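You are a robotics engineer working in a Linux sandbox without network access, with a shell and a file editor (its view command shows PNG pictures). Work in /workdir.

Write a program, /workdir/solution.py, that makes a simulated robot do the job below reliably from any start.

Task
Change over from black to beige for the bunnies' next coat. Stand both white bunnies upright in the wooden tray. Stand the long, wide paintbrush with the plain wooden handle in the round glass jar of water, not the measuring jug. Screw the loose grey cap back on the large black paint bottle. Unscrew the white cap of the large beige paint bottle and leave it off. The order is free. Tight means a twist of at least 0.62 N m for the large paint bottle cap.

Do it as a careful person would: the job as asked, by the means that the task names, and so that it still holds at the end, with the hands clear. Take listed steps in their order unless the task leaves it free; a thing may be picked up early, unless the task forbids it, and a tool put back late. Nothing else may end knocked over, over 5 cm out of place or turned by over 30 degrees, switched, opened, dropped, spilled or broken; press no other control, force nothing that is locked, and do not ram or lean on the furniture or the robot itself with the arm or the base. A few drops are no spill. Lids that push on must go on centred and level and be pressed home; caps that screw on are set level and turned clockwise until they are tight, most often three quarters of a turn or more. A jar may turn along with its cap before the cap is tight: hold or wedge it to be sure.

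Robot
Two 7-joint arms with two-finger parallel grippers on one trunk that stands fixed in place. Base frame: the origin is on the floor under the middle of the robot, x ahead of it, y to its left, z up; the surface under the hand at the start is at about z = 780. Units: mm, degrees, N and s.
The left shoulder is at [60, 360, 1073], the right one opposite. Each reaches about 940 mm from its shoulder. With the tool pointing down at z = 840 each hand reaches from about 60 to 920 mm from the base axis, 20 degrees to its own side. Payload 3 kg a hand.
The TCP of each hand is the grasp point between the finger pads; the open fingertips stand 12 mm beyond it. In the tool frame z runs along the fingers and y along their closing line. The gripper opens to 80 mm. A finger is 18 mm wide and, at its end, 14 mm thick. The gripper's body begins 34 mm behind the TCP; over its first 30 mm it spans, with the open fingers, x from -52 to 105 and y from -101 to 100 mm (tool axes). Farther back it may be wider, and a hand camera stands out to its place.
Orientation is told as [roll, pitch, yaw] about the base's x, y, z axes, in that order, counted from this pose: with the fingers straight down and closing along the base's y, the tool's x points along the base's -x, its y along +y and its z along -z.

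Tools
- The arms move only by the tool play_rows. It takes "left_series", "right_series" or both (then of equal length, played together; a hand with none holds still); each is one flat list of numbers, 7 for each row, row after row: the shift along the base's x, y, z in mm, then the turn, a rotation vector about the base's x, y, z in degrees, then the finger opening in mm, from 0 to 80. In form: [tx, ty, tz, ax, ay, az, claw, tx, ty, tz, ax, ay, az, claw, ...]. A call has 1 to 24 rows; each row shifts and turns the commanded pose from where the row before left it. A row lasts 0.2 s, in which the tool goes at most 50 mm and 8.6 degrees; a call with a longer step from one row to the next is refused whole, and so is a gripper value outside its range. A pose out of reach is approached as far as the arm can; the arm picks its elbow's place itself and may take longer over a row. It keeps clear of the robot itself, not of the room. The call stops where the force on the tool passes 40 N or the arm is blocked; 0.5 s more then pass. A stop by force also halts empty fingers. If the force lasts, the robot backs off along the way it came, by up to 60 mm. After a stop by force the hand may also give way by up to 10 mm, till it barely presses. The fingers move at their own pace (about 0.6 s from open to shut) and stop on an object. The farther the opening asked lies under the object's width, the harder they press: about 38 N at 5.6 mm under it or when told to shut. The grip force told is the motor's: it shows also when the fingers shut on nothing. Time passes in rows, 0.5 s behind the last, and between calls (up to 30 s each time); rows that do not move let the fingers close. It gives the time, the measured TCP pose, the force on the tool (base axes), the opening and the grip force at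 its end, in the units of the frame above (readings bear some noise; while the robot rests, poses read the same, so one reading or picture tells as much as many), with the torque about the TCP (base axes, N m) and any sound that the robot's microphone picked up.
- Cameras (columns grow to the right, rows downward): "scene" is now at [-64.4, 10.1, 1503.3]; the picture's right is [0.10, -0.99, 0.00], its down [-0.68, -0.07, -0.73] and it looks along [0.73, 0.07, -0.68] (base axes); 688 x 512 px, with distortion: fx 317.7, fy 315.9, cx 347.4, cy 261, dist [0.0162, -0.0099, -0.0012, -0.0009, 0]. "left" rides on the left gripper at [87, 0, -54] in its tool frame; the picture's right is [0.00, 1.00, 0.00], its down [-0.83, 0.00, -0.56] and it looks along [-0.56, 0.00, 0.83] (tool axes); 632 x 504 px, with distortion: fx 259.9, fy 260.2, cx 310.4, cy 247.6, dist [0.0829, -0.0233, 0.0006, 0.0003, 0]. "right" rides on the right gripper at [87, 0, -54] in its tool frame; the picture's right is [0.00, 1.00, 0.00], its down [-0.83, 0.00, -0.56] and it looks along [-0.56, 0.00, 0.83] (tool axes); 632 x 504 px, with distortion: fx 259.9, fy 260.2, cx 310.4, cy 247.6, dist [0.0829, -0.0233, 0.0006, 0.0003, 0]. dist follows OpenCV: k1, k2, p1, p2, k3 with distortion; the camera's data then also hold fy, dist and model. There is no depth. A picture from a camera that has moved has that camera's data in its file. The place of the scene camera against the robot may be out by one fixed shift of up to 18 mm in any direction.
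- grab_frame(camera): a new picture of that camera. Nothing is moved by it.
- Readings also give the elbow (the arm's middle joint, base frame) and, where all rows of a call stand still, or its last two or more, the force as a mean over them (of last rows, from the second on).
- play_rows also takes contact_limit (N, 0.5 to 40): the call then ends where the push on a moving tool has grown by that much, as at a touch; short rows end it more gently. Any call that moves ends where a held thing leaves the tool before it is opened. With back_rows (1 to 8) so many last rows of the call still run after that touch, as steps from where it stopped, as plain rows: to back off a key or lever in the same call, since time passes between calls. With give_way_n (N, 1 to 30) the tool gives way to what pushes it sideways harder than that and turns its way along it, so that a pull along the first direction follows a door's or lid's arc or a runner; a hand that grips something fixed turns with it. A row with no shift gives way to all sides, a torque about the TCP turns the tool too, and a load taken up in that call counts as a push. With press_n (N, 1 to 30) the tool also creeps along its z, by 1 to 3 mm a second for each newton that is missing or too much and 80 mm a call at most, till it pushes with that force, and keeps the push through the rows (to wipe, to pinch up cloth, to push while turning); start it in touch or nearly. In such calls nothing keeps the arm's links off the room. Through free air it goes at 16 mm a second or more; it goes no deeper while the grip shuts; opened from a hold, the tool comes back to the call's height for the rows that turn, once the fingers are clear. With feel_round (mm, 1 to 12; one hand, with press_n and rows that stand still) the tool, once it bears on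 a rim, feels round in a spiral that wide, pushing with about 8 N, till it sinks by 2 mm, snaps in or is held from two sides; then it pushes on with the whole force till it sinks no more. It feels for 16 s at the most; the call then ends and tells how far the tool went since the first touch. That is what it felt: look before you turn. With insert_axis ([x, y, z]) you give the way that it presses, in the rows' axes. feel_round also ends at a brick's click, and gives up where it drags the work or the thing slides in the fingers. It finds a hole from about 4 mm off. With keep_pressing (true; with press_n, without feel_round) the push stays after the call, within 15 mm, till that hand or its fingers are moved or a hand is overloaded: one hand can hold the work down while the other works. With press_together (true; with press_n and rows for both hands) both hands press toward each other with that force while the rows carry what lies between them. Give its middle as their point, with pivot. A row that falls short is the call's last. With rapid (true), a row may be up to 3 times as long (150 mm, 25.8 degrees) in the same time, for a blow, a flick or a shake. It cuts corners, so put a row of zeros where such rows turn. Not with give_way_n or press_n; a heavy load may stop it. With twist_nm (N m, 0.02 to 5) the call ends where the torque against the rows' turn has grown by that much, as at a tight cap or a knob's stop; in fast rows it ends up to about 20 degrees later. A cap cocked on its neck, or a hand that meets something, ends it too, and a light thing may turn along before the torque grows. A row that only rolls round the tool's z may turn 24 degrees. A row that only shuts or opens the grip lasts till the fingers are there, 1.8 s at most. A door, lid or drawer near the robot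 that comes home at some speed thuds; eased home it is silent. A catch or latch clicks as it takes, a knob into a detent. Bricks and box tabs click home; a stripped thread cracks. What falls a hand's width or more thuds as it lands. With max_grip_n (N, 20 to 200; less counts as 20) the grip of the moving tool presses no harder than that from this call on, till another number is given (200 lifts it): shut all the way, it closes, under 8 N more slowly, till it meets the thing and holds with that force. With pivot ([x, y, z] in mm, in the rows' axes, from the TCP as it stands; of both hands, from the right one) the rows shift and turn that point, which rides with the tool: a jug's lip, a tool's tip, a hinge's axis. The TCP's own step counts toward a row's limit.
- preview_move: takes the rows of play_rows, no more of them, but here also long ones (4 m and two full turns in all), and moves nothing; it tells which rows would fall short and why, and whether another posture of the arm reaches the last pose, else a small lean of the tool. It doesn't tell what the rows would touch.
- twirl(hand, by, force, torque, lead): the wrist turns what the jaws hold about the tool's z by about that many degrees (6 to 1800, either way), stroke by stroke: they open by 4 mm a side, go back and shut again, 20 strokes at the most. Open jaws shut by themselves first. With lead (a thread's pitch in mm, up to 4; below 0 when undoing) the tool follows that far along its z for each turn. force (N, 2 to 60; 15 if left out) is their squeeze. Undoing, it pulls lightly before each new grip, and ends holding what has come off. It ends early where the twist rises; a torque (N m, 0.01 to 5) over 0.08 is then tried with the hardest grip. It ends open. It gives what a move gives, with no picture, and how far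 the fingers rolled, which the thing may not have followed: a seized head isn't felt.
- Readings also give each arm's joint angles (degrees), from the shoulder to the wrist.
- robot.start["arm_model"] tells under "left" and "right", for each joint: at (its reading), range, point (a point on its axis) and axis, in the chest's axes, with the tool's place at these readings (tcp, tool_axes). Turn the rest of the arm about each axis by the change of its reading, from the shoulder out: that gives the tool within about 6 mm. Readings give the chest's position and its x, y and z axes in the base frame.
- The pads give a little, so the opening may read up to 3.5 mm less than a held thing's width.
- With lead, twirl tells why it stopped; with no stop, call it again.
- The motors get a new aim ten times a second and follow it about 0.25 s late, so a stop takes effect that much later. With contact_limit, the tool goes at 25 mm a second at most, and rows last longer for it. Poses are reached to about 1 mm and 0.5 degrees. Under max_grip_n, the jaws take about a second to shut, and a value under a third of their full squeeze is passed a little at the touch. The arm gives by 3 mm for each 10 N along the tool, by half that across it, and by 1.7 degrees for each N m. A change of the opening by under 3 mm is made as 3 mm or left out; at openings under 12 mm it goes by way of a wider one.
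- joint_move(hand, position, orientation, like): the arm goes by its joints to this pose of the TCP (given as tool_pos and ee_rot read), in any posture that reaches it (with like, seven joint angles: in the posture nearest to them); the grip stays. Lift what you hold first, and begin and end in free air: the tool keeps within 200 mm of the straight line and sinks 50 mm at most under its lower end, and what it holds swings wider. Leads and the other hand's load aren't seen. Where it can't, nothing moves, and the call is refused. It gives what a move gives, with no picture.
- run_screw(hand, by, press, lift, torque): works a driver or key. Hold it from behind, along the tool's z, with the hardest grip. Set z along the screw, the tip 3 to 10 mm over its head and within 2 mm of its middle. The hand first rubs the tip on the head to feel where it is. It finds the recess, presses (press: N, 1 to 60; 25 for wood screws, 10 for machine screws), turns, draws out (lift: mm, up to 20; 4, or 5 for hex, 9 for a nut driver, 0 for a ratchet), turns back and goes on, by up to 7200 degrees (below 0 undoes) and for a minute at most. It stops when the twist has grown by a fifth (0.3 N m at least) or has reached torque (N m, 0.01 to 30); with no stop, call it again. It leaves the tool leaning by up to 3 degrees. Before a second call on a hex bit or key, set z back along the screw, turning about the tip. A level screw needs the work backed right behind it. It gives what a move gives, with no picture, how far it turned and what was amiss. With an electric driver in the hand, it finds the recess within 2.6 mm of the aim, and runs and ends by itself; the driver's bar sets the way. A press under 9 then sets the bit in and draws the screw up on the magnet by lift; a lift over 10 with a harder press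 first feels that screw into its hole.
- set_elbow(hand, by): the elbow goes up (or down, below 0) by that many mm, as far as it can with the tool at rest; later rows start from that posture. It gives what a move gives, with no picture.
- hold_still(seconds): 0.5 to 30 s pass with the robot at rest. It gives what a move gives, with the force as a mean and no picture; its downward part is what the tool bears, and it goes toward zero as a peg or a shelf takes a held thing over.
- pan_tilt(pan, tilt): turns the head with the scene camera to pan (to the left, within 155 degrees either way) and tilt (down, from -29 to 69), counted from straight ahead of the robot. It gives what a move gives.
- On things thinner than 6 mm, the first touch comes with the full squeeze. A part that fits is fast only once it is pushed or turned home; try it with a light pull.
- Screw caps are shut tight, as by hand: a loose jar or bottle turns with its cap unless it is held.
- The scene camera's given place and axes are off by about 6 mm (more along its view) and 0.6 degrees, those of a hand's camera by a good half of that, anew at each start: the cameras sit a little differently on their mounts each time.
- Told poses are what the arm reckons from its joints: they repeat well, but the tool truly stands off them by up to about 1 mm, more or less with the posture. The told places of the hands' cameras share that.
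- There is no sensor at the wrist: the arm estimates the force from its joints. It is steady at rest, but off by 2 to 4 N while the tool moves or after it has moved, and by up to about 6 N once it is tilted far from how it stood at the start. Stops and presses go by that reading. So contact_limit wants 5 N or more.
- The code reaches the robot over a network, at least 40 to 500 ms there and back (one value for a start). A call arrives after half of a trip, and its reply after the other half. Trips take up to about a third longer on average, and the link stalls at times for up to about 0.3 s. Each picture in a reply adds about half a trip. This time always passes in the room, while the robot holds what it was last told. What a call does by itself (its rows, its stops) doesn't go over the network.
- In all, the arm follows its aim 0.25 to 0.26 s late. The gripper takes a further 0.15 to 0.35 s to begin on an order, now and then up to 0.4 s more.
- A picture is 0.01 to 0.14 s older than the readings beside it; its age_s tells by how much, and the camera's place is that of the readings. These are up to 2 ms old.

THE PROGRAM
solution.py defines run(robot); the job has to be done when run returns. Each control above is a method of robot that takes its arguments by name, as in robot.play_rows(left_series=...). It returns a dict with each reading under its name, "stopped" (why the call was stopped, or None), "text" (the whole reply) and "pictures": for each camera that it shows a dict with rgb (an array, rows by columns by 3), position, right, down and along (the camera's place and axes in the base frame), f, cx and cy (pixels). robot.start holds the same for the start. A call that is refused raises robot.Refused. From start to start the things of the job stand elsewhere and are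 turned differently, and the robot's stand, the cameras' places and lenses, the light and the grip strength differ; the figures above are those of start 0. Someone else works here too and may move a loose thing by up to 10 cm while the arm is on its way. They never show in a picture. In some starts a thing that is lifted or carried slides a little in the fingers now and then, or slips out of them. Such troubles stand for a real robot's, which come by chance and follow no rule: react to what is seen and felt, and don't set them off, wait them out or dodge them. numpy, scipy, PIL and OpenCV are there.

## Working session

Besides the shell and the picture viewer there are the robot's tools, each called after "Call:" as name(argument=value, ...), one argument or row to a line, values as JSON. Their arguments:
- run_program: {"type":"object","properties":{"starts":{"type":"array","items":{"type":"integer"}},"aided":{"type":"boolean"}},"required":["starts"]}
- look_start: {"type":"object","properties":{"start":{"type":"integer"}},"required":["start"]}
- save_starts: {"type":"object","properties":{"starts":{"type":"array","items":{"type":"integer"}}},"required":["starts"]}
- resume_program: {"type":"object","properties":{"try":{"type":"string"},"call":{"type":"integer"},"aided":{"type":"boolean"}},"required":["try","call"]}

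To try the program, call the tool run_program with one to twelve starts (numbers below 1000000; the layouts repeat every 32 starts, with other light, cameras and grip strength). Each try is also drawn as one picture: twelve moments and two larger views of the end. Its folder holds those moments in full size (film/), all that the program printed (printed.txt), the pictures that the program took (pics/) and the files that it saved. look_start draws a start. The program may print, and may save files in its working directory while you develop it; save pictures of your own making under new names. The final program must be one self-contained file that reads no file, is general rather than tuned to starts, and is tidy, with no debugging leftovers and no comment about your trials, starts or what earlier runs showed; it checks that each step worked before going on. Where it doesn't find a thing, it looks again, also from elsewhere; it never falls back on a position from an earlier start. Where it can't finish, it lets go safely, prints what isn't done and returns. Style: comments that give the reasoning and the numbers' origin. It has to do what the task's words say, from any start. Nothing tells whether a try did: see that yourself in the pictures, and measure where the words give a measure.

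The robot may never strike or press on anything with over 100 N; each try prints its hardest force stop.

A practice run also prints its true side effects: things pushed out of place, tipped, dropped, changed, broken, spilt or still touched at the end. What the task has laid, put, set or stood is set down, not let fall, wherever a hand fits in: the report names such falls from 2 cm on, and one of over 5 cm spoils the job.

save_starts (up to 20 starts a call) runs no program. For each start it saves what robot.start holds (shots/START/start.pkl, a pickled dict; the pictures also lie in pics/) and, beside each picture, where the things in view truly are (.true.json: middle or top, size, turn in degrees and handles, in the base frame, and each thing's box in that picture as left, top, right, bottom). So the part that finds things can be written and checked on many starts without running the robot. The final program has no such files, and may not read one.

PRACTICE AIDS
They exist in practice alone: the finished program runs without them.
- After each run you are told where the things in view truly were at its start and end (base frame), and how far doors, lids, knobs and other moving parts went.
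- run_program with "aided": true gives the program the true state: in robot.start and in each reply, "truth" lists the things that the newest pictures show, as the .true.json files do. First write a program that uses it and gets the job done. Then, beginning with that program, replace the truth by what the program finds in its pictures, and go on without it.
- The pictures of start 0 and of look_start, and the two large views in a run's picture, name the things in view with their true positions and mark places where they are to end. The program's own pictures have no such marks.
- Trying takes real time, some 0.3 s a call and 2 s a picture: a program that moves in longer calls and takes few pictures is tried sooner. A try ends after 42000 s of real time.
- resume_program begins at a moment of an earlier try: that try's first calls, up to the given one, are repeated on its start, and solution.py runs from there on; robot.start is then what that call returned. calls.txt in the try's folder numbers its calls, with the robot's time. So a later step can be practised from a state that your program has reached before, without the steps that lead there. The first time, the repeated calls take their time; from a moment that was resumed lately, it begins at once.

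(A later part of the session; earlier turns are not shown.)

Call:
run_program(
  starts=[261,293,167,171,172,173,175,176,178,179],
  aided=true,
)

```text
start 261: the program ran to its end; ended at 831 s after 379 calls; force stops 0; side effects: none; picture: runs/036_start261/film.png
truly, at the start (base frame, mm): bunny figurine middle [517.0, 263.0, 810.0], turned -72.0 degrees; wooden tray top [339.0, 423.0, 785.0], turned 103.0 degrees; bunny figurine middle [672.0, 135.0, 792.0], turned -52.0 degrees; wide flat paintbrush middle [535.0, -256.0, 785.0], turned 82.0 degrees; rinse jar middle [302.0, -138.0, 828.0], turned -124.0 degrees; large paint bottle middle [577.0, -48.0, 851.0], turned -113.0 degrees; large paint bottle middle [298.0, -11.0, 851.0], turned 110.0 degrees; paint cup middle [645.0, -195.0, 798.0], turned -90.0 degrees; small paint bottle cap middle [810.0, -315.0, 865.0], turned -76.0 degrees; paint cup middle [625.0, -270.0, 798.0], turned -90.0 degrees; paint cup middle [663.0, -118.0, 798.0], turned -90.0 degrees; small paint bottle cap middle [818.0, -383.0, 865.0], turned -91.0 degrees; banding wheel plate middle [600.0, 495.0, 820.0], turned to 0.0 degrees (shut 0.0, open 360.0); small paint bottle middle [810.0, -315.0, 823.0], turned -76.0 degrees; wooden stir stick middle [725.0, -350.0, 781.0], turned -86.0 degrees; wooden stir stick middle [747.0, -362.0, 781.0], turned -93.0 degrees
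truly, at the end (base frame, mm): bunny figurine middle [357.0, 365.0, 815.0], turned -11.0 degrees; wooden tray top [339.0, 423.0, 785.0], turned 103.0 degrees; bunny figurine middle [328.0, 482.0, 815.0], turned -156.0 degrees; wide flat paintbrush middle [272.0, -162.0, 892.0], turned 39.0 degrees; rinse jar middle [302.0, -138.0, 828.0], turned -124.0 degrees; large paint bottle middle [577.0, -48.0, 851.0], turned -113.0 degrees; large paint bottle middle [296.0, -15.0, 851.0], turned 119.0 degrees; wooden tray middle [339.0, 423.0, 791.0], turned 103.0 degrees; banding wheel plate middle [600.0, 495.0, 820.0], turned to 0.0 degrees (shut 0.0, open 360.0); banding wheel middle [600.0, 495.0, 797.0], turned -90.0 degrees; cleaning rag middle [583.0, -587.0, 781.0], its own corners [[491.0, -508.0, 781.0], [503.0, -675.0, 781.0], [670.0, -664.0, 783.0], [658.0, -498.0, 781.0]], 100% lying open; large paint bottle cap middle [424.0, -222.0, 792.0], turned 80.0 degrees; fine paintbrush middle [753.0, -529.0, 862.0], turned 153.0 degrees; craft dryer middle [630.0, 694.0, 809.0], turned -135.0 degrees; small flat paintbrush middle [772.0, -549.0, 866.0], turned -98.0 degrees; paint cup middle [625.0, -270.0, 798.0], turned -90.0 degrees
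truly, parts that move: banding wheel plate turns from 0 (shut) to 360 (open) degrees: 0 at the start, 0 to 0 on the way, 0 at the end; craft dryer switch slides from 0 (shut) to 12 (open) mm: 0 at the start, 0 to 0 on the way, 0 at the end
All done.
time 831 cpu 63 pictures 67

start 293: the program ran to its end; ended at 838 s after 378 calls; force stops 0; side effects: none; picture: runs/036_start293/film.png
truly, at the start (base frame, mm): bunny figurine middle [517.0, 263.0, 810.0], turned -72.0 degrees; wooden tray top [339.0, 423.0, 785.0], turned 103.0 degrees; bunny figurine middle [672.0, 135.0, 792.0], turned -52.0 degrees; wide flat paintbrush middle [535.0, -256.0, 785.0], turned 82.0 degrees; rinse jar middle [302.0, -138.0, 828.0], turned -124.0 degrees; large paint bottle middle [577.0, -48.0, 851.0], turned -113.0 degrees; large paint bottle middle [298.0, -11.0, 851.0], turned 110.0 degrees; banding wheel plate middle [600.0, 495.0, 820.0], turned to 0.0 degrees (shut 0.0, open 360.0); banding wheel middle [600.0, 495.0, 797.0], turned -90.0 degrees; small paint bottle cap middle [810.0, -315.0, 865.0], turned -76.0 degrees; paint cup middle [625.0, -270.0, 798.0], turned -90.0 degrees; paint cup middle [645.0, -195.0, 798.0], turned -90.0 degrees; small paint bottle cap middle [818.0, -383.0, 865.0], turned -91.0 degrees; paint cup middle [663.0, -118.0, 798.0], turned -90.0 degrees; glue gun switch middle [895.0, 521.0, 909.0], slid to 0.0 (shut 0.0, open 10.0); small paint bottle middle [810.0, -315.0, 823.0], turned -76.0 degrees
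truly, at the end (base frame, mm): bunny figurine middle [355.0, 364.0, 815.0], turned -6.0 degrees; wooden tray top [339.0, 423.0, 785.0], turned 103.0 degrees; bunny figurine middle [326.0, 481.0, 815.0], turned -157.0 degrees; wide flat paintbrush middle [273.0, -162.0, 892.0], turned 40.0 degrees; rinse jar middle [302.0, -138.0, 828.0], turned -124.0 degrees; large paint bottle middle [578.0, -48.0, 851.0], turned -113.0 degrees; large paint bottle middle [298.0, -14.0, 851.0], turned 119.0 degrees; wooden tray middle [339.0, 423.0, 791.0], turned 103.0 degrees; banding wheel plate middle [600.0, 495.0, 820.0], turned to 0.0 degrees (shut 0.0, open 360.0); banding wheel middle [600.0, 495.0, 797.0], turned -90.0 degrees; cleaning rag middle [583.0, -587.0, 781.0], its own corners [[491.0, -508.0, 781.0], [503.0, -675.0, 781.0], [670.0, -664.0, 783.0], [658.0, -498.0, 781.0]], 100% lying open; large paint bottle cap middle [425.0, -222.0, 792.0], turned 79.0 degrees; fine paintbrush middle [753.0, -529.0, 862.0], turned 153.0 degrees; craft dryer middle [630.0, 694.0, 809.0], turned -135.0 degrees; small flat paintbrush middle [772.0, -549.0, 866.0], turned -98.0 degrees; paint cup middle [625.0, -270.0, 798.0], turned -90.0 degrees
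truly, parts that move: banding wheel plate turns from 0 (shut) to 360 (open) degrees: 0 at the start, 0 to 0 on the way, 0 at the end; glue gun switch slides from 0 (shut) to 10 (open) mm: 0 at the start, 0 to 0 on the way, 0 at the end; craft dryer switch slides from 0 (shut) to 12 (open) mm: 0 at the start, 0 to 0 on the way, 0 at the end
All done.
time 838 cpu 63 pictures 67

start 167: the program ran to its end; ended at 879 s after 404 calls; force stops 0; side effects: none; picture: runs/036_start167/film.png
truly, at the start (base frame, mm): bunny figurine middle [612.0, 322.0, 810.0], turned -88.0 degrees; wooden tray top [430.0, 326.0, 785.0], turned 84.0 degrees; bunny figurine middle [712.0, 242.0, 810.0], turned 126.0 degrees; wide flat paintbrush middle [585.0, -156.0, 785.0], turned 82.0 degrees; rinse jar middle [329.0, -145.0, 828.0], turned -171.0 degrees; large paint bottle middle [627.0, 52.0, 851.0], turned -113.0 degrees; large paint bottle middle [508.0, 96.0, 851.0], turned 62.0 degrees; large paint bottle cap middle [508.0, 96.0, 919.0], turned 62.0 degrees; large paint bottle cap middle [470.0, -50.0, 792.0], turned -90.0 degrees; paint cup middle [675.0, -170.0, 798.0], turned -90.0 degrees; paint cup middle [695.0, -95.0, 798.0], turned -90.0 degrees; paint cup middle [713.0, -18.0, 798.0], turned -90.0 degrees; lower palette sheet middle [677.0, 240.0, 780.0], its own corners [[555.0, 376.0, 783.0], [568.0, 111.0, 781.0], [792.0, 109.0, 780.0], [785.0, 389.0, 786.0]], 100% lying open; upper palette sheet middle [681.0, 233.0, 781.0], its own corners [[554.0, 370.0, 783.0], [585.0, 86.0, 786.0], [799.0, 96.0, 785.0], [784.0, 388.0, 787.0]], 100% lying open; wooden tray middle [430.0, 326.0, 791.0], turned 84.0 degrees; small paint bottle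 cap middle [860.0, -215.0, 865.0], turned -76.0 degrees
truly, at the end (base frame, mm): bunny figurine middle [437.0, 384.0, 815.0], turned 176.0 degrees; wooden tray top [430.0, 326.0, 785.0], turned 84.0 degrees; bunny figurine middle [425.0, 266.0, 815.0], turned 142.0 degrees; wide flat paintbrush middle [291.0, -145.0, 892.0], turned 0.0 degrees; rinse jar middle [329.0, -145.0, 828.0], turned -171.0 degrees; large paint bottle middle [626.0, 53.0, 851.0], turned -114.0 degrees; large paint bottle middle [508.0, 96.0, 851.0], turned 62.0 degrees; wooden tray middle [430.0, 326.0, 791.0], turned 84.0 degrees; banding wheel plate middle [650.0, 595.0, 820.0], turned to 0.0 degrees (shut 0.0, open 360.0); cleaning rag middle [633.0, -487.0, 781.0], its own corners [[541.0, -408.0, 781.0], [553.0, -575.0, 781.0], [720.0, -564.0, 783.0], [708.0, -398.0, 781.0]], 100% lying open; banding wheel middle [650.0, 595.0, 797.0], turned -90.0 degrees; fine paintbrush middle [803.0, -429.0, 862.0], turned 153.0 degrees
truly, parts that move: banding wheel plate turns from 0 (shut) to 360 (open) degrees: 0 at the start, 0 to 0 on the way, 0 at the end
While standing the bunnies in the tray: the load slid half out of the left hand.
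All done.
time 879 cpu 86 pictures 81

start 171: the program ran to its end; ended at 1273 s after 519 calls; force stops 0; side effects: none; picture: runs/036_start171/film.png
truly, at the start (base frame, mm): bunny figurine middle [840.0, 209.0, 810.0], turned 27.0 degrees; wooden tray top [497.0, 571.0, 785.0], turned 62.0 degrees; bunny figurine middle [736.0, 132.0, 810.0], turned -7.0 degrees; wide flat paintbrush middle [685.0, -206.0, 785.0], turned 82.0 degrees; rinse jar middle [566.0, -193.0, 828.0], turned -97.0 degrees; large paint bottle middle [727.0, 2.0, 851.0], turned -112.0 degrees; large paint bottle middle [513.0, -27.0, 851.0], turned 28.0 degrees; large paint bottle cap middle [513.0, -27.0, 919.0], turned 28.0 degrees; large paint bottle cap middle [570.0, -100.0, 792.0], turned -90.0 degrees; paint cup middle [775.0, -220.0, 798.0], turned -90.0 degrees; paint cup middle [795.0, -145.0, 798.0], turned -90.0 degrees; banding wheel plate middle [750.0, 545.0, 820.0], turned to 0.0 degrees (shut 0.0, open 360.0); lower palette sheet middle [777.0, 190.0, 780.0], its own corners [[655.0, 326.0, 783.0], [668.0, 61.0, 781.0], [892.0, 59.0, 780.0], [885.0, 340.0, 786.0]], 100% lying open; paint cup middle [813.0, -68.0, 798.0], turned -90.0 degrees; upper palette sheet middle [781.0, 183.0, 781.0], its own corners [[654.0, 320.0, 783.0], [685.0, 37.0, 786.0], [899.0, 46.0, 785.0], [884.0, 338.0, 787.0]], 100% lying open; wooden tray middle [497.0, 571.0, 791.0], turned 62.0 degrees
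truly, at the end (base frame, mm): bunny figurine middle [467.0, 519.0, 815.0], turned 141.0 degrees; wooden tray top [497.0, 571.0, 785.0], turned 62.0 degrees; bunny figurine middle [517.0, 623.0, 815.0], turned -141.0 degrees; wide flat paintbrush middle [528.0, -194.0, 892.0], turned -1.0 degrees; rinse jar middle [566.0, -193.0, 828.0], turned -97.0 degrees; large paint bottle middle [728.0, 6.0, 851.0], turned -124.0 degrees; large paint bottle middle [512.0, -28.0, 851.0], turned 31.0 degrees; wooden tray middle [497.0, 571.0, 791.0], turned 62.0 degrees; banding wheel plate middle [750.0, 545.0, 820.0], turned to 0.0 degrees (shut 0.0, open 360.0); cleaning rag middle [733.0, -537.0, 781.0], its own corners [[641.0, -458.0, 781.0], [653.0, -625.0, 781.0], [820.0, -614.0, 783.0], [808.0, -447.0, 781.0]], 100% lying open; large paint bottle cap middle [451.0, -151.0, 792.0], turned 172.0 degrees; banding wheel middle [750.0, 545.0, 797.0], turned -90.0 degrees
truly, parts that move: banding wheel plate turns from 0 (shut) to 360 (open) degrees: 0 at the start, 0 to 0 on the way, 0 at the end; craft dryer switch slides from 0 (shut) to 12 (open) mm: 0 at the start, 0 to 0 on the way, 0 at the end; glue gun trigger turns from 0 (shut) to 22 (open) degrees: -0 at the start, -0 to -0 on the way, -0 at the end; glue gun switch slides from 0 (shut) to 10 (open) mm: 0 at the start, 0 to 0 on the way, 0 at the end
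While screwing the grey cap onto the black bottle: the load slipped out of the right hand.
While screwing the grey cap onto the black bottle: the left hand did not get to its goal: it fell short.
While standing the bunnies in the tray: the tray was not found.
All done.
time 1273 cpu 124 pictures 115

start 172: the program ran to its end; ended at 1446 s after 686 calls; force stops 0; side effects: bunny tipped; picture: runs/036_start172/film.png
truly, at the start (base frame, mm): bunny figurine middle [584.0, -27.0, 810.0], turned 32.0 degrees; wooden tray top [327.0, 323.0, 785.0], turned 114.0 degrees; bunny figurine middle [538.0, 136.0, 810.0], turned -173.0 degrees; wide flat paintbrush middle [535.0, -356.0, 785.0], turned 82.0 degrees; rinse jar middle [362.0, -442.0, 828.0], turned -92.0 degrees; large paint bottle middle [577.0, -148.0, 851.0], turned -113.0 degrees; large paint bottle middle [334.0, -19.0, 851.0], turned 103.0 degrees; lower palette sheet middle [627.0, 40.0, 780.0], its own corners [[505.0, 176.0, 782.0], [518.0, -89.0, 781.0], [742.0, -91.0, 780.0], [735.0, 189.0, 786.0]], 100% lying open; upper palette sheet middle [631.0, 33.0, 781.0], its own corners [[504.0, 170.0, 782.0], [535.0, -114.0, 786.0], [749.0, -104.0, 785.0], [734.0, 188.0, 787.0]], 100% lying open; round wooden base middle [865.0, 220.0, 786.0], turned -40.0 degrees; small paint bottle cap middle [810.0, -415.0, 865.0], turned -76.0 degrees; paint cup middle [625.0, -370.0, 798.0], turned -90.0 degrees; round wooden base middle [835.0, 305.0, 786.0], turned -90.0 degrees; paint cup middle [645.0, -295.0, 798.0], turned -90.0 degrees; banding wheel plate middle [600.0, 395.0, 820.0], turned to 0.0 degrees (shut 0.0, open 360.0); glue gun switch middle [895.0, 421.0, 909.0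], slid to 0.0 (shut 0.0, open 10.0)
truly, at the end (base frame, mm): bunny figurine middle [584.0, -27.0, 810.0], turned 32.0 degrees; wooden tray top [326.0, 323.0, 785.0], turned 114.0 degrees; bunny figurine middle [452.0, 251.0, 804.0], turned -111.0 degrees; wide flat paintbrush middle [324.0, -442.0, 892.0], turned -2.0 degrees; rinse jar middle [362.0, -442.0, 828.0], turned -92.0 degrees; large paint bottle middle [577.0, -147.0, 851.0], turned -130.0 degrees; large paint bottle middle [334.0, -19.0, 851.0], turned 105.0 degrees; banding wheel plate middle [600.0, 395.0, 820.0], turned to 0.0 degrees (shut 0.0, open 360.0); wooden tray middle [326.0, 323.0, 791.0], turned 114.0 degrees; banding wheel middle [600.0, 395.0, 797.0], turned -90.0 degrees; craft dryer middle [630.0, 594.0, 809.0], turned -135.0 degrees; paint cup middle [625.0, -370.0, 798.0], turned -90.0 degrees; cleaning rag middle [583.0, -687.0, 781.0], its own corners [[491.0, -608.0, 781.0], [503.0, -775.0, 781.0], [670.0, -764.0, 783.0], [658.0, -598.0, 781.0]], 100% lying open; fine paintbrush middle [753.0, -629.0, 862.0], turned 153.0 degrees; paint cup middle [645.0, -295.0, 798.0], turned -90.0 degrees; large paint bottle cap middle [577.0, -147.0, 919.0], turned 106.0 degrees
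truly, parts that move: banding wheel plate turns from 0 (shut) to 360 (open) degrees: 0 at the start, 0 to 0 on the way, 0 at the end; glue gun switch slides from 0 (shut) to 10 (open) mm: 0 at the start, 0 to 0 on the way, 0 at the end; craft dryer switch slides from 0 (shut) to 12 (open) mm: 0 at the start, 0 to 0 on the way, 0 at the end; craft cleaner bottle trigger turns from 0 (shut) to 20 (open) degrees: -0 at the start, -0 to -0 on the way, -0 at the end; kitchen scale tare button slides from 0 (shut) to 2 (open) mm: -0 at the start, -0 to -0 on the way, -0 at the end
While standing the bunnies in the tray: the load slipped out of the left hand.
While standing the bunnies in the tray: the second bunny was not found.
While standing the bunnies in the tray: the second bunny was not found.
While standing the bunnies in the tray: the second bunny was not found.
While standing the bunnies in the tray: the second bunny was not found.
While standing the bunnies in the tray: the second bunny was not found.
Not done: standing the bunnies in the tray.
time 1446 cpu 243 pictures 183

start 173: the program ran to its end; ended at 720 s after 333 calls; force stops 0; side effects: none; picture: runs/036_start173/film.png
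truly, at the start (base frame, mm): bunny figurine middle [701.0, 228.0, 810.0], turned 145.0 degrees; wooden tray top [383.0, 430.0, 785.0], turned -104.0 degrees; bunny figurine middle [599.0, 133.0, 810.0], turned -153.0 degrees; wide flat paintbrush middle [585.0, -256.0, 785.0], turned 82.0 degrees; rinse jar middle [351.0, -361.0, 828.0], turned 75.0 degrees; large paint bottle middle [627.0, -48.0, 851.0], turned -113.0 degrees; large paint bottle middle [516.0, 126.0, 851.0], turned 108.0 degrees; large paint bottle cap middle [516.0, 126.0, 919.0], turned 108.0 degrees; large paint bottle cap middle [470.0, -150.0, 792.0], turned -90.0 degrees; paint cup middle [675.0, -270.0, 798.0], turned -90.0 degrees; paint cup middle [695.0, -195.0, 798.0], turned -90.0 degrees; paint cup middle [713.0, -118.0, 798.0], turned -90.0 degrees; small paint bottle cap middle [860.0, -315.0, 865.0], turned -76.0 degrees; wooden stir stick middle [775.0, -350.0, 781.0], turned -86.0 degrees; lower palette sheet middle [677.0, 140.0, 780.0], its own corners [[555.0, 276.0, 783.0], [568.0, 11.0, 781.0], [792.0, 9.0, 780.0], [785.0, 289.0, 786.0]], 100% lying open; upper palette sheet middle [681.0, 133.0, 781.0], its own corners [[554.0, 270.0, 783.0], [585.0, -14.0, 787.0], [799.0, -4.0, 785.0], [784.0, 288.0, 787.0]], 100% lying open
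truly, at the end (base frame, mm): bunny figurine middle [399.0, 488.0, 815.0], turned 174.0 degrees; wooden tray top [383.0, 430.0, 785.0], turned -104.0 degrees; bunny figurine middle [369.0, 372.0, 815.0], turned -154.0 degrees; wide flat paintbrush middle [312.0, -360.0, 892.0], turned 0.0 degrees; rinse jar middle [351.0, -361.0, 828.0], turned 75.0 degrees; large paint bottle middle [629.0, -48.0, 851.0], turned -114.0 degrees; large paint bottle middle [516.0, 126.0, 851.0], turned 108.0 degrees; wooden tray middle [383.0, 430.0, 791.0], turned -104.0 degrees; banding wheel plate middle [650.0, 495.0, 820.0], turned to 0.0 degrees (shut 0.0, open 360.0); banding wheel middle [650.0, 495.0, 797.0], turned -90.0 degrees; cleaning rag middle [633.0, -587.0, 781.0], its own corners [[541.0, -508.0, 781.0], [553.0, -675.0, 781.0], [720.0, -664.0, 783.0], [708.0, -498.0, 781.0]], 100% lying open; craft dryer middle [680.0, 694.0, 809.0], turned -135.0 degrees; fine paintbrush middle [803.0, -529.0, 862.0], turned 153.0 degrees; paint cup middle [675.0, -270.0, 798.0], turned -90.0 degrees
truly, parts that move: banding wheel plate turns from 0 (shut) to 360 (open) degrees: 0 at the start, 0 to 0 on the way, 0 at the end; craft dryer switch slides from 0 (shut) to 12 (open) mm: 0 at the start, 0 to 0 on the way, 0 at the end
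All done.
time 720 cpu 51 pictures 63

start 175: the program ran to its end; ended at 803 s after 333 calls; force stops 0; side effects: none; picture: runs/036_start175/film.png
truly, at the start (base frame, mm): bunny figurine middle [640.0, 105.0, 810.0], turned 6.0 degrees; wooden tray top [505.0, 416.0, 785.0], turned -92.0 degrees; bunny figurine middle [657.0, 196.0, 810.0], turned -3.0 degrees; wide flat paintbrush middle [635.0, -306.0, 785.0], turned 82.0 degrees; rinse jar middle [492.0, -502.0, 828.0], turned 121.0 degrees; large paint bottle middle [677.0, -98.0, 851.0], turned -112.0 degrees; large paint bottle middle [546.0, -105.0, 851.0], turned -85.0 degrees; large paint bottle cap middle [546.0, -105.0, 919.0], turned -85.0 degrees; lower palette sheet middle [727.0, 90.0, 780.0], its own corners [[605.0, 226.0, 782.0], [618.0, -39.0, 781.0], [842.0, -41.0, 780.0], [835.0, 240.0, 787.0]], 100% lying open; upper palette sheet middle [731.0, 83.0, 781.0], its own corners [[604.0, 220.0, 783.0], [635.0, -63.0, 787.0], [849.0, -54.0, 785.0], [834.0, 238.0, 787.0]], 100% lying open; large paint bottle cap middle [520.0, -200.0, 792.0], turned -90.0 degrees
truly, at the end (base frame, mm): bunny figurine middle [503.0, 354.0, 815.0], turned -179.0 degrees; wooden tray top [505.0, 416.0, 785.0], turned -92.0 degrees; bunny figurine middle [508.0, 474.0, 815.0], turned -35.0 degrees; wide flat paintbrush middle [454.0, -499.0, 892.0], turned -1.0 degrees; rinse jar middle [492.0, -502.0, 828.0], turned 121.0 degrees; large paint bottle middle [677.0, -97.0, 851.0], turned -113.0 degrees; large paint bottle middle [545.0, -104.0, 851.0], turned -82.0 degrees; wooden tray middle [505.0, 416.0, 791.0], turned -92.0 degrees; banding wheel plate middle [700.0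, 445.0, 820.0], turned to 0.0 degrees (shut 0.0, open 360.0); banding wheel middle [700.0, 445.0, 797.0], turned -90.0 degrees; cleaning rag middle [683.0, -637.0, 781.0], its own corners [[591.0, -558.0, 781.0], [603.0, -725.0, 781.0], [770.0, -714.0, 783.0], [758.0, -547.0, 781.0]], 100% lying open; craft dryer middle [730.0, 644.0, 809.0], turned -135.0 degrees
truly, parts that move: banding wheel plate turns from 0 (shut) to 360 (open) degrees: 0 at the start, 0 to 0 on the way, 0 at the end; craft dryer switch slides from 0 (shut) to 12 (open) mm: 0 at the start, 0 to 0 on the way, 0 at the end
All done.
time 803 cpu 53 pictures 63

start 176: the program ran to its end; ended at 941 s after 403 calls; force stops 0; side effects: none; picture: runs/036_start176/film.png
truly, at the start (base frame, mm): bunny figurine middle [582.0, 264.0, 810.0], turned 61.0 degrees; wooden tray top [391.0, 665.0, 785.0], turned 101.0 degrees; bunny figurine middle [668.0, 131.0, 810.0], turned 29.0 degrees; wide flat paintbrush middle [585.0, -156.0, 785.0], turned 82.0 degrees; rinse jar middle [366.0, -306.0, 828.0], turned 14.0 degrees; large paint bottle middle [627.0, 52.0, 851.0], turned -113.0 degrees; large paint bottle middle [430.0, 286.0, 851.0], turned 131.0 degrees; large paint bottle cap middle [430.0, 286.0, 919.0], turned 131.0 degrees; paint cup middle [675.0, -170.0, 798.0], turned -90.0 degrees; paint cup middle [695.0, -95.0, 798.0], turned -90.0 degrees; paint cup middle [713.0, -18.0, 798.0], turned -90.0 degrees; large paint bottle cap middle [470.0, -50.0, 792.0], turned -90.0 degrees; small paint bottle cap middle [860.0, -215.0, 865.0], turned -76.0 degrees; small paint bottle cap middle [868.0, -283.0, 865.0], turned -91.0 degrees; wooden stir stick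 middle [775.0, -250.0, 781.0], turned -86.0 degrees; small paint bottle middle [860.0, -215.0, 823.0], turned -76.0 degrees
truly, at the end (base frame, mm): bunny figurine middle [381.0, 722.0, 815.0], turned -12.0 degrees; wooden tray top [391.0, 665.0, 785.0], turned 101.0 degrees; bunny figurine middle [406.0, 609.0, 815.0], turned 57.0 degrees; wide flat paintbrush middle [328.0, -315.0, 892.0], turned 17.0 degrees; rinse jar middle [366.0, -306.0, 828.0], turned 14.0 degrees; large paint bottle middle [628.0, 52.0, 851.0], turned -113.0 degrees; large paint bottle middle [430.0, 286.0, 851.0], turned 130.0 degrees; large paint bottle cap middle [476.0, 426.0, 792.0], turned -176.0 degrees; wooden tray middle [391.0, 665.0, 791.0], turned 101.0 degrees; banding wheel plate middle [650.0, 595.0, 820.0], turned to 0.0 degrees (shut 0.0, open 360.0); cleaning rag middle [633.0, -487.0, 781.0], its own corners [[541.0, -408.0, 781.0], [553.0, -575.0, 781.0], [720.0, -564.0, 783.0], [708.0, -398.0, 781.0]], 100% lying open; banding wheel middle [650.0, 595.0, 797.0], turned -90.0 degrees; fine paintbrush middle [803.0, -429.0, 862.0], turned 153.0 degrees
truly, parts that move: banding wheel plate turns from 0 (shut) to 360 (open) degrees: 0 at the start, 0 to 0 on the way, 0 at the end; craft dryer switch slides from 0 (shut) to 12 (open) mm: 0 at the start, 0 to 0 on the way, 0 at the end
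While standing the brush in the jar: the right hand did not get to its goal: stopped in row 12 (right hand): the force on the tool changed by as much as was asked; the commanded pose now lies on the row's line, as far along as the tool got.
All done.
time 941 cpu 77 pictures 79

start 178: the program ran to its end; ended at 842 s after 355 calls; force stops 0; side effects: none; picture: runs/036_start178/film.png
truly, at the start (base frame, mm): bunny figurine middle [630.0, 7.0, 810.0], turned 134.0 degrees; wooden tray top [351.0, 337.0, 785.0], turned -13.0 degrees; bunny figurine middle [693.0, 149.0, 810.0], turned 1.0 degrees; wide flat paintbrush middle [535.0, -356.0, 785.0], turned 82.0 degrees; rinse jar middle [331.0, -589.0, 828.0], turned -90.0 degrees; large paint bottle middle [577.0, -148.0, 851.0], turned -112.0 degrees; large paint bottle middle [335.0, 11.0, 851.0], turned -142.0 degrees; paint cup middle [625.0, -370.0, 798.0], turned -90.0 degrees; paint cup middle [645.0, -295.0, 798.0], turned -90.0 degrees; small paint bottle cap middle [810.0, -415.0, 865.0], turned -76.0 degrees; small paint bottle cap middle [818.0, -483.0, 865.0], turned -91.0 degrees; fine paintbrush middle [753.0, -629.0, 862.0], turned 153.0 degrees; large paint bottle cap middle [335.0, 11.0, 919.0], turned -142.0 degrees; banding wheel plate middle [600.0, 395.0, 820.0], turned to 0.0 degrees (shut 0.0, open 360.0); large paint bottle cap middle [420.0, -250.0, 792.0], turned -90.0 degrees; small paint bottle cap middle [810.0, -551.0, 865.0], turned -106.0 degrees
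truly, at the end (base frame, mm): bunny figurine middle [324.0, 344.0, 815.0], turned 26.0 degrees; wooden tray top [351.0, 337.0, 785.0], turned -13.0 degrees; bunny figurine middle [410.0, 323.0, 815.0], turned -126.0 degrees; wide flat paintbrush middle [293.0, -589.0, 892.0], turned -1.0 degrees; rinse jar middle [331.0, -589.0, 828.0], turned -90.0 degrees; large paint bottle middle [578.0, -147.0, 851.0], turned -112.0 degrees; large paint bottle middle [335.0, 11.0, 851.0], turned -142.0 degrees; wooden tray middle [351.0, 337.0, 791.0], turned -13.0 degrees; banding wheel plate middle [600.0, 395.0, 820.0], turned to 0.0 degrees (shut 0.0, open 360.0); banding wheel middle [600.0, 395.0, 797.0], turned -90.0 degrees; craft dryer middle [630.0, 594.0, 809.0], turned -135.0 degrees; paint cup middle [625.0, -370.0, 798.0], turned -90.0 degrees; craft dryer switch middle [670.0, 611.0, 829.0], slid to 0.0 (shut 0.0, open 12.0); cleaning rag middle [583.0, -687.0, 781.0], its own corners [[491.0, -608.0, 781.0], [503.0, -775.0, 781.0], [670.0, -764.0, 783.0], [658.0, -597.0, 781.0]], 100% lying open; fine paintbrush middle [753.0, -629.0, 862.0], turned 153.0 degrees; paint cup middle [645.0, -295.0, 798.0], turned -90.0 degrees
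truly, parts that move: banding wheel plate turns from 0 (shut) to 360 (open) degrees: 0 at the start, 0 to 0 on the way, 0 at the end; craft dryer switch slides from 0 (shut) to 12 (open) mm: 0 at the start, 0 to 0 on the way, 0 at the end; glue gun trigger turns from 0 (shut) to 22 (open) degrees: -0 at the start, -0 to -0 on the way, -0 at the end
All done.
time 842 cpu 58 pictures 63

start 179: the program ran to its end; ended at 1045 s after 438 calls; force stops 0; side effects: none; picture: runs/036_start179/film.png
truly, at the start (base frame, mm): bunny figurine middle [694.0, 157.0, 810.0], turned 84.0 degrees; wooden tray top [401.0, 260.0, 785.0], turned -105.0 degrees; bunny figurine middle [754.0, 29.0, 810.0], turned 36.0 degrees; wide flat paintbrush middle [635.0, -306.0, 785.0], turned 82.0 degrees; rinse jar middle [390.0, -394.0, 828.0], turned -160.0 degrees; large paint bottle middle [677.0, -98.0, 851.0], turned -113.0 degrees; large paint bottle middle [373.0, -140.0, 851.0], turned 51.0 degrees; large paint bottle cap middle [373.0, -140.0, 919.0], turned 51.0 degrees; large paint bottle cap middle [520.0, -200.0, 792.0], turned -90.0 degrees; banding wheel plate middle [700.0, 445.0, 820.0], turned to 0.0 degrees (shut 0.0, open 360.0); craft dryer middle [730.0, 644.0, 809.0], turned -135.0 degrees
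truly, at the end (base frame, mm): bunny figurine middle [386.0, 203.0, 815.0], turned 147.0 degrees; wooden tray top [401.0, 260.0, 785.0], turned -105.0 degrees; bunny figurine middle [417.0, 318.0, 815.0], turned 174.0 degrees; wide flat paintbrush middle [352.0, -394.0, 892.0], turned 2.0 degrees; rinse jar middle [390.0, -394.0, 828.0], turned -160.0 degrees; large paint bottle middle [677.0, -97.0, 851.0], turned -114.0 degrees; large paint bottle middle [373.0, -140.0, 851.0], turned 57.0 degrees; large paint bottle cap middle [501.0, -276.0, 792.0], turned -103.0 degrees; wooden tray middle [401.0, 260.0, 791.0], turned -105.0 degrees; banding wheel plate middle [700.0, 445.0, 820.0], turned to 0.0 degrees (shut 0.0, open 360.0); banding wheel middle [700.0, 445.0, 797.0], turned -90.0 degrees; cleaning rag middle [683.0, -637.0, 781.0], its own corners [[591.0, -558.0, 781.0], [603.0, -725.0, 781.0], [770.0, -714.0, 783.0], [758.0, -548.0, 781.0]], 100% lying open; craft dryer middle [730.0, 644.0, 809.0], turned -135.0 degrees
truly, parts that move: banding wheel plate turns from 0 (shut) to 360 (open) degrees: 0 at the start, 0 to 0 on the way, 0 at the end
While standing the brush in the jar: the load slipped out of the right hand.
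While standing the brush in the jar: the load slipped out of the right hand.
All done.
time 1045 cpu 107 pictures 93
```

```bash
cd /workdir && sed -n 28,95p runs/036_start172/log.txt | cut -c1-210
```

```text
  90.3 inspect first bunny BUNNY(583 -27 780 y39 r0 c0.58 e0.76) err -1.0 0.0
  95.3   at right 400 -500 1060 0 -0 0 0 q -9 -32 -13 151 -8 61 -16
  98.8   at left 531 158 970 0 -0 0 -80 q 7 2 16 133 -1 45 -56
 102.9   at left 516 147 970 0 -0 0 -25 q 9 0 16 134 -0 45 0
 106.9   at left 517 129 970 0 -0 0 30 q 10 2 17 133 -1 46 58
 106.9   find second bunny v14+3 BUNNY(538 136 780 y192 r0 c0.65 e0.66) err -0.5 0.2 BUNNY(396 174 780 y18 r3 c0.15 e0.23) err -146.1 36.5
 106.9 inspect second bunny BUNNY(538 136 780 y192 r0 c0.65 e0.66) err -0.5 0.2
 106.9 grasp -9 ('left', '-12 0 29', 'cost 2')
 130.9   at left 563 142 862 -3 15 0 -168 q 15 24 7 118 7 52 -151
 130.9   find second bunny v17+1 BUNNY(540 136 780 y191 r0 c0.45 e0.79) err 1.5 0.0 BUNNY(502 112 780 y348 r1 c0.10 e0.34) err -34.6 -19.6
 130.9 still second bunny True
 136.9   grip left 25.6 F 47.2 T 0.06
 138.9       TRUE bunny figurine 537 137 835 yaw -172.0 tilt 0
 141.3       TRUE bunny figurine 538 137 835 yaw 144.0 tilt 0
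 145.1       TRUE bunny figurine 537 136 835 yaw -127.0 tilt 0
 146.7       TRUE bunny figurine 537 135 868 yaw -127.0 tilt 0
 146.7 TROUBLE the load slipped out of the left hand
 148.6       TRUE bunny figurine 452 251 804 yaw -111.0 tilt 73
 148.6    stop left 420.5 233.5 865.4 -9.1 11.4 0.0 -141.3 | stopped in row 7 (left hand): the held thing left the tool; the commanded pose is now the measured one
 159.0   at left 400 500 1060 0 -0 0 0 q -30 -32 7 151 4 60 -26
 162.2   at right 400 -500 1060 0 -0 0 0 q -9 -32 -13 151 -8 61 -16
 196.2   find tray v18+8 TRAY(325 321 780 y114 r0 c0.80 e1.15) err -1.0 -2.2 TRAY(291 394 780 y114 r0 c0.44 e0.55) err -34.8 71.5
 196.2   find jar v18+8 JAR(362 -440 780 y0 r0 c0.61 e0.91) err -0.5 2.0 JAR(411 -244 780 y0 r0 c0.35 e0.19) err 48.8 198.5
 196.2   find brush v18+8 BRUSH(533 -352 780 y81 r0 c1.10 e0.70) err -1.8 4.2 BRUSH(527 -400 780 y261 r0 c0.93 e0.62) err -7.8 -44.0
 196.2   find grey cap v18+8 GREY_CAP(420 -246 780 y0 r0 c0.93 e0.80) err -0.5 4.5 GREY_CAP(414 -252 780 y85 r1 c0.89 e0.34) err -7.0 -13.5
 196.2   find black bottle v18+8 BLACK_OPEN(576 -146 780 y0 r0 c0.77 e1.40) err -1.0 1.8 BLACK_CAPPED(576 -146 780 y0 r0 c0.47 e0.82) err -1.2 2.5
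 196.2   find beige bottle v18+8 BEIGE_CAPPED(333 -18 780 y0 r0 c0.92 e0.89) err -1.0 1.0 BEIGE_OPEN(333 -18 780 y0 r0 c0.54 e0.73) err -1.0 1.0
 196.2   find first bunny v18+8 BUNNY(581 -26 780 y40 r0 c0.70 e0.55) err -3.0 1.5 BUNNY(464 242 780 y84 r0 c0.64 e0.25) err 12.2 -8.5
 196.2   find second bunny v18+8 BUNNY(464 242 780 y84 r0 c0.64 e0.25) err 12.2 -8.5 BUNNY(812 -413 780 y142 r3 c0.32 e0.52) err 230.9 -388.6
 223.3   at left 387 328 970 0 -0 0 -63 q 6 -31 -0 165 -0 46 -57
 227.4   at left 376 313 970 0 -0 0 -8 q -2 -34 12 167 9 47 -7
 230.2   at left 382 296 970 0 -0 0 47 q 4 -31 8 165 5 46 54
 230.2   find tray v26+3 TRAY(326 322 780 y114 r0 c0.84 e1.15) err 0.2 -0.5 TRAY(293 395 780 y114 r0 c0.54 e0.66) err -33.0 72.2
 230.2 inspect tray TRAY(326 322 780 y114 r0 c0.84 e1.15) err 0.2 -0.5
 234.7   at left 400 500 1060 0 -0 0 0 q -23 -31 0 151 0 61 -23
 239.7   at right 562 -18 970 0 -0 0 -22 q 37 17 -3 112 1 52 56
 244.9   at right 564 -36 970 0 -0 0 33 q 30 15 3 114 -1 51 1
 247.7   at right 580 -45 970 0 -0 0 88 q 22 17 10 112 -3 51 -55
 247.7   find first bunny v29+3 BUNNY(583 -27 780 y40 r0 c0.62 e0.73) err -1.0 0.2
 247.7 inspect first bunny BUNNY(583 -27 780 y40 r0 c0.62 e0.73) err -1.0 0.2
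 252.5   at right 400 -500 1060 0 -0 0 0 q -9 -32 -13 151 -8 61 -16
 255.7   at left 458 261 970 0 -0 0 -71 q 5 -15 9 152 3 43 -59
 258.5   at left 445 248 970 0 -0 0 -16 q 14 -17 2 153 1 43 -0
 262.6   at left 449 230 970 0 -0 0 39 q 8 -15 11 151 4 44 54
 262.6   find second bunny v32+3 BUNNY(460 252 780 y238 r2 c0.65 e0.31) err 4.4 2.7 BUNNY(360 164 780 y200 r0 c0.14 e0.30) err -92.2 -87.2
 266.9   at left 400 500 1060 0 -0 0 0 q -22 -32 0 152 0 60 -23
 271.6   at right 801 -396 970 0 -0 0 -59 q 1 41 -5 73 4 66 55
 274.4   at right 792 -412 970 0 -0 0 -4 q -7 39 4 77 -2 64 1
 277.2   at right 799 -429 970 0 -0 0 51 q -14 42 12 72 -9 67 -52
 277.2   find second bunny v35+3 BUNNY(814 -392 780 y184 r2 c0.10 e0.20) err 228.8 -361.2
 282.2   at right 400 -500 1060 0 -0 0 0 q -27 -32 4 151 2 60 -24
 285.4   at left 658 811 970 0 -0 0 -19 q -32 43 -7 70 6 68 -59
 288.2   at left 661 792 970 0 -0 0 36 q -35 40 -1 74 1 66 -0
 292.2   at left 677 784 970 0 -0 0 91 q -28 43 -10 71 8 67 52
 292.2   find second bunny v38+3 BUNNY(692 827 780 y284 r3 c0.28 e0.29) err 238.5 579.9
 296.8   at left 406 869 970 0 -0 0 -1 q -52 18 -4 111 1 51 -57
 299.6   at left 414 853 970 0 -0 0 54 q -44 16 -10 113 4 51 -3
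 302.4   at left 432 850 970 0 -0 0 109 q -39 18 -15 110 6 52 53
 302.4   find second bunny v41+3
 302.4 TROUBLE the second bunny was not found
 306.9   at left 400 500 1060 0 -0 0 0 q -19 -32 -3 151 -2 60 -21
 309.5   at right 400 -500 1060 0 -0 0 0 q -26 -32 4 151 2 60 -25
 341.5   find tray v44+8 TRAY(324 322 780 y114 r0 c0.81 e1.15) err -1.8 -1.0 TRAY(306 363 780 y114 r0 c0.53 e0.78) err -20.2 40.0
 341.5   find jar v44+8 JAR(362 -441 780 y0 r0 c0.47 e0.89) err -0.2 0.8 JAR(414 -238 780 y0 r0 c0.23 e0.21) err 52.5 204.2
 341.5   find brush v44+8 BRUSH(532 -354 780 y81 r0 c1.13 e0.67) err -3.5 2.0 BRUSH(525 -407 780 y260 r0 c0.97 e0.63) err -10.0 -50.8
 341.5   find grey cap v44+8 GREY_CAP(418 -248 780 y0 r0 c0.93 e0.84) err -2.0 2.0 GREY_CAP(417 -244 780 y0 r2 c0.37 e0.59) err -2.8 6.2
 341.5   find black bottle v44+8 BLACK_OPEN(576 -147 780 y0 r0 c0.82 e1.24) err -1.2 1.0 BLACK_CAPPED(575 -147 780 y0 r0 c0.47 e0.80) err -2.2 1.2
 341.5   find beige bottle v44+8 BEIGE_CAPPED(332 -19 780 y0 r0 c0.96 e1.08) err -1.5 0.2 BEIGE_OPEN(333 -19 780 y0 r0 c0.58 e0.89) err -1.2 0.2
```

```bash
cd /workdir && grep -B14 -A3 "TROUBLE" runs/036_start171/log.txt | cut -c1-200; echo ------; grep -B12 -A3 "TROUBLE" runs/036_start176/log.txt | cut -c1-200
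```

```text
 277.5   at right 400 -500 1060 0 -0 0 0 q -9 -32 -13 151 -8 61 -16
 289.5   at left 741 57 892 -68 18 0 -105 q 0 58 16 70 59 76 -124
 289.5   find black bottle v27+1 BLACK_OPEN(727 0 780 y0 r0 c0.60 e1.13) err 0.0 -1.8 BLACK_CAPPED(727 0 780 y0 r0 c0.64 e1.04) err -0.2 -2.0
 289.5 still black bottle True
 296.2   grip left 47.4 F 41.3 T 0.18
 300.7   at right 727 2 1000 0 -0 0 39 q 22 45 10 63 -8 73 -7
 304.7   at right 727 2 1000 0 -0 0 111 q 28 44 1 63 -0 73 -83
 304.7 held BLACK_OPEN(727 2 780 y0 r0 c0.76 e1.38) err -0.2 0.0 75.0 q 3 60 17 70 60 72 -124 ik 3 60 17 70 60 71 -124
 304.7 grasp -16 ('right', '4 0 16', 'cost 4')
 318.2   at right 567 -97 851 0 -0 0 128 q 23 23 4 123 -3 34 -99
 318.2   find grey cap v30+1 GREY_CAP(570 -100 780 y0 r0 c0.71 e0.82) err -0.5 -0.5 GREY_CAP(584 -112 780 y320 r1 c0.67 e0.50) err 4.3 -4.3
 318.2 still grey cap True
 324.6   grip right 51.1 F 41.7 T 0.1
 326.9       TRUE large paint bottle cap 570 -100 817 yaw -90.0 tilt 0
 326.9 TROUBLE the load slipped out of the right hand
 328.6       TRUE large paint bottle cap 580 -91 792 yaw -92.0 tilt 0
 328.6    stop right 566.4 -98.2 916.7 -0.3 -0.3 0.0 128.3 | stopped in row 5 (right hand): the held thing left the tool; the commanded pose is now the measured one
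 337.9   at right 400 -500 1060 0 -0 0 0 q -12 -32 -9 151 -6 60 -17
--
 390.7   find first bunny v31+8 BUNNY(513 620 785 y228 r0 c0.76 e0.87) err -3.2 -2.5 BUNNY(464 517 785 y145 r0 c0.40 e0.81) err -3.2 -2.2
 390.7   find second bunny v31+8 BUNNY(464 517 785 y145 r0 c0.40 e0.81) err -3.2 -2.2 BUNNY(966 407 780 y135 r3 c0.10 e0.41) err 237.5 277.7
 415.9   at left 723 22 993 0 -0 0 -83 q 27 41 1 70 -0 69 -56
 422.2   at left 708 11 993 0 -0 0 -28 q 33 39 -7 74 5 68 -2
 425.6   at left 708 -7 993 0 -0 0 27 q 40 42 -15 70 10 70 51
 425.6   find black bottle v39+3 BLACK_OPEN(726 3 780 y0 r0 c0.95 e1.56) err -0.8 0.0 BLACK_CAPPED(726 3 780 y0 r0 c0.59 e0.86) err -0.5 0.0
 425.6 inspect black bottle BLACK_OPEN(726 3 780 y0 r0 c0.95 e1.56) err -0.8 0.0
 430.7   at left 400 500 1060 0 -0 0 0 q -22 -32 0 151 0 60 -22
 437.6   at right 561 -84 970 0 -0 0 -28 q 29 11 -0 120 0 49 57
 444.0   at right 561 -103 970 0 -0 0 27 q 23 10 4 122 -1 48 0
 447.4   at right 576 -114 970 0 -0 0 82 q 18 11 8 120 -2 49 -55
 447.4   find grey cap v42+3 GREY_CAP(580 -92 780 y0 r0 c0.93 e0.84) err -0.5 -1.0 GREY_CAP(573 -96 780 y171 r1 c0.89 e0.35) err 4.6 -6.4
 447.4 inspect grey cap GREY_CAP(580 -92 780 y0 r0 c0.93 e0.84) err -0.5 -1.0
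 452.6   at right 400 -500 1060 0 -0 0 0 q -9 -32 -13 151 -7 60 -17
 468.1 TROUBLE the left hand did not get to its goal: it fell short
 478.1   at left 400 500 1060 0 -0 0 0 q -23 -32 1 152 0 60 -22
 484.4   at right 400 -500 1060 0 -0 0 0 q -9 -32 -12 151 -8 61 -16
 522.6   find tray v45+8 TRAY(500 560 780 y58 r0 c0.66 e0.56) err 3.0 -11.0 TRAY(454 496 780 y62 r0 c0.37 e0.40) err -42.5 -75.0
--
1056.7   at left 496 540 970 0 -0 0 79 q -22 -4 -1 140 0 45 57
1056.7   find tray v77+3 TRAY(444 471 780 y62 r0 c0.62 e0.67) err -52.5 -99.8 TRAY(427 439 780 y62 r0 c0.53 e0.61) err -70.2 -132.2
1062.5   at left 429 484 970 0 -0 0 -39 q -9 -19 -10 155 -5 44 -54
1066.0   at left 425 466 970 0 -0 0 16 q -16 -20 -0 157 0 43 0
1069.4   at left 438 452 970 0 -0 0 71 q -25 -19 12 155 5 43 53
1069.4   find tray v80+3 TRAY(444 474 780 y62 r0 c0.48 e0.49) err -52.5 -97.5 TRAY(527 470 780 y152 r0 c0.28 e0.40) err 30.2 -101.5
1075.2   at left 800 472 970 0 -0 0 -48 q -9 43 1 70 -0 67 -56
1080.1   at left 794 455 970 0 -0 0 7 q -2 41 -8 73 6 66 -3
1083.6   at left 804 440 970 0 -0 0 62 q 5 44 -16 70 12 68 51
1083.6   find tray v83+3 TRAY(1047 378 780 y116 r0 c0.34 e0.28) err 550.0 -193.5 TRAY(1068 400 780 y168 r0 c0.40 e0.20) err 571.2 -171.5
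1088.7   at left 499 539 970 0 -0 0 -35 q -8 -4 -14 140 -2 44 -56
1092.1   at left 496 521 970 0 -0 0 20 q -10 -6 -10 141 -2 44 2
1095.5   at left 510 509 970 0 -0 0 75 q -11 -4 -7 140 -1 44 58
1095.5   find tray v86+3 TRAY(443 471 780 y62 r0 c0.59 e0.61) err -53.8 -100.2 TRAY(427 438 780 y62 r0 c0.50 e0.54) err -70.2 -133.0
1095.5 TROUBLE the tray was not found
1100.1   at left 400 500 1060 0 -0 0 0 q -23 -31 0 151 0 60 -23
1104.8   at right 400 -500 1060 0 -0 0 0 q -23 -31 0 151 0 60 -23
1142.5   find tray v89+8 TRAY(492 568 780 y62 r0 c0.82 e1.06) err -5.0 -3.5 TRAY(512 606 780 y62 r0 c0.58 e0.64) err 14.8 34.5
------
 659.8   grip right 8.0 F 43.5 T 0.17
 661.9       TRUE wide flat paintbrush 585 -156 805 yaw 82.0 tilt 9
 661.9   SLID BRUSH 0 0 5 9 opening 8.0 of 8.0
 663.5       TRUE wide flat paintbrush 585 -156 840 yaw 82.0 tilt 9
 667.0       TRUE wide flat paintbrush 401 -306 961 yaw 0.0 tilt 9
 667.0   at right 366 -306 975 0 -0 0 0 q 0 -36 11 168 9 48 3
 667.0   find jar v44+1 JAR(366 -306 780 y0 r0 c0.32 e0.96) err 0.2 -0.2
 667.0 still jar True
 670.6       TRUE wide flat paintbrush 308 -306 1028 yaw 0.0 tilt 75
 670.6   at right 307 -306 1066 0 66 -0 0 q -2 -6 8 134 7 119 5
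 673.8       TRUE wide flat paintbrush 308 -306 978 yaw 0.0 tilt 75
 673.8    stop right 306.7 -306.0 1015.9 0.1 65.9 -0.0 0.2 | stopped in row 12 (right hand): the force on the tool changed by as much as was asked; the commanded pose now lies on the row's line, as fa
 673.8 TROUBLE the right hand did not get to its goal: stopped in row 12 (right hand): the force on the tool changed by as much as was asked; the commanded pose now lies on the row's line, as far alon
 675.1   at left 400 500 1060 0 -0 0 0 q -30 -32 8 151 5 60 -26
 678.2       TRUE wide flat paintbrush 308 -306 1021 yaw 0.0 tilt 75
 682.6       TRUE wide flat paintbrush 585 -156 1044 yaw 82.0 tilt 9
```

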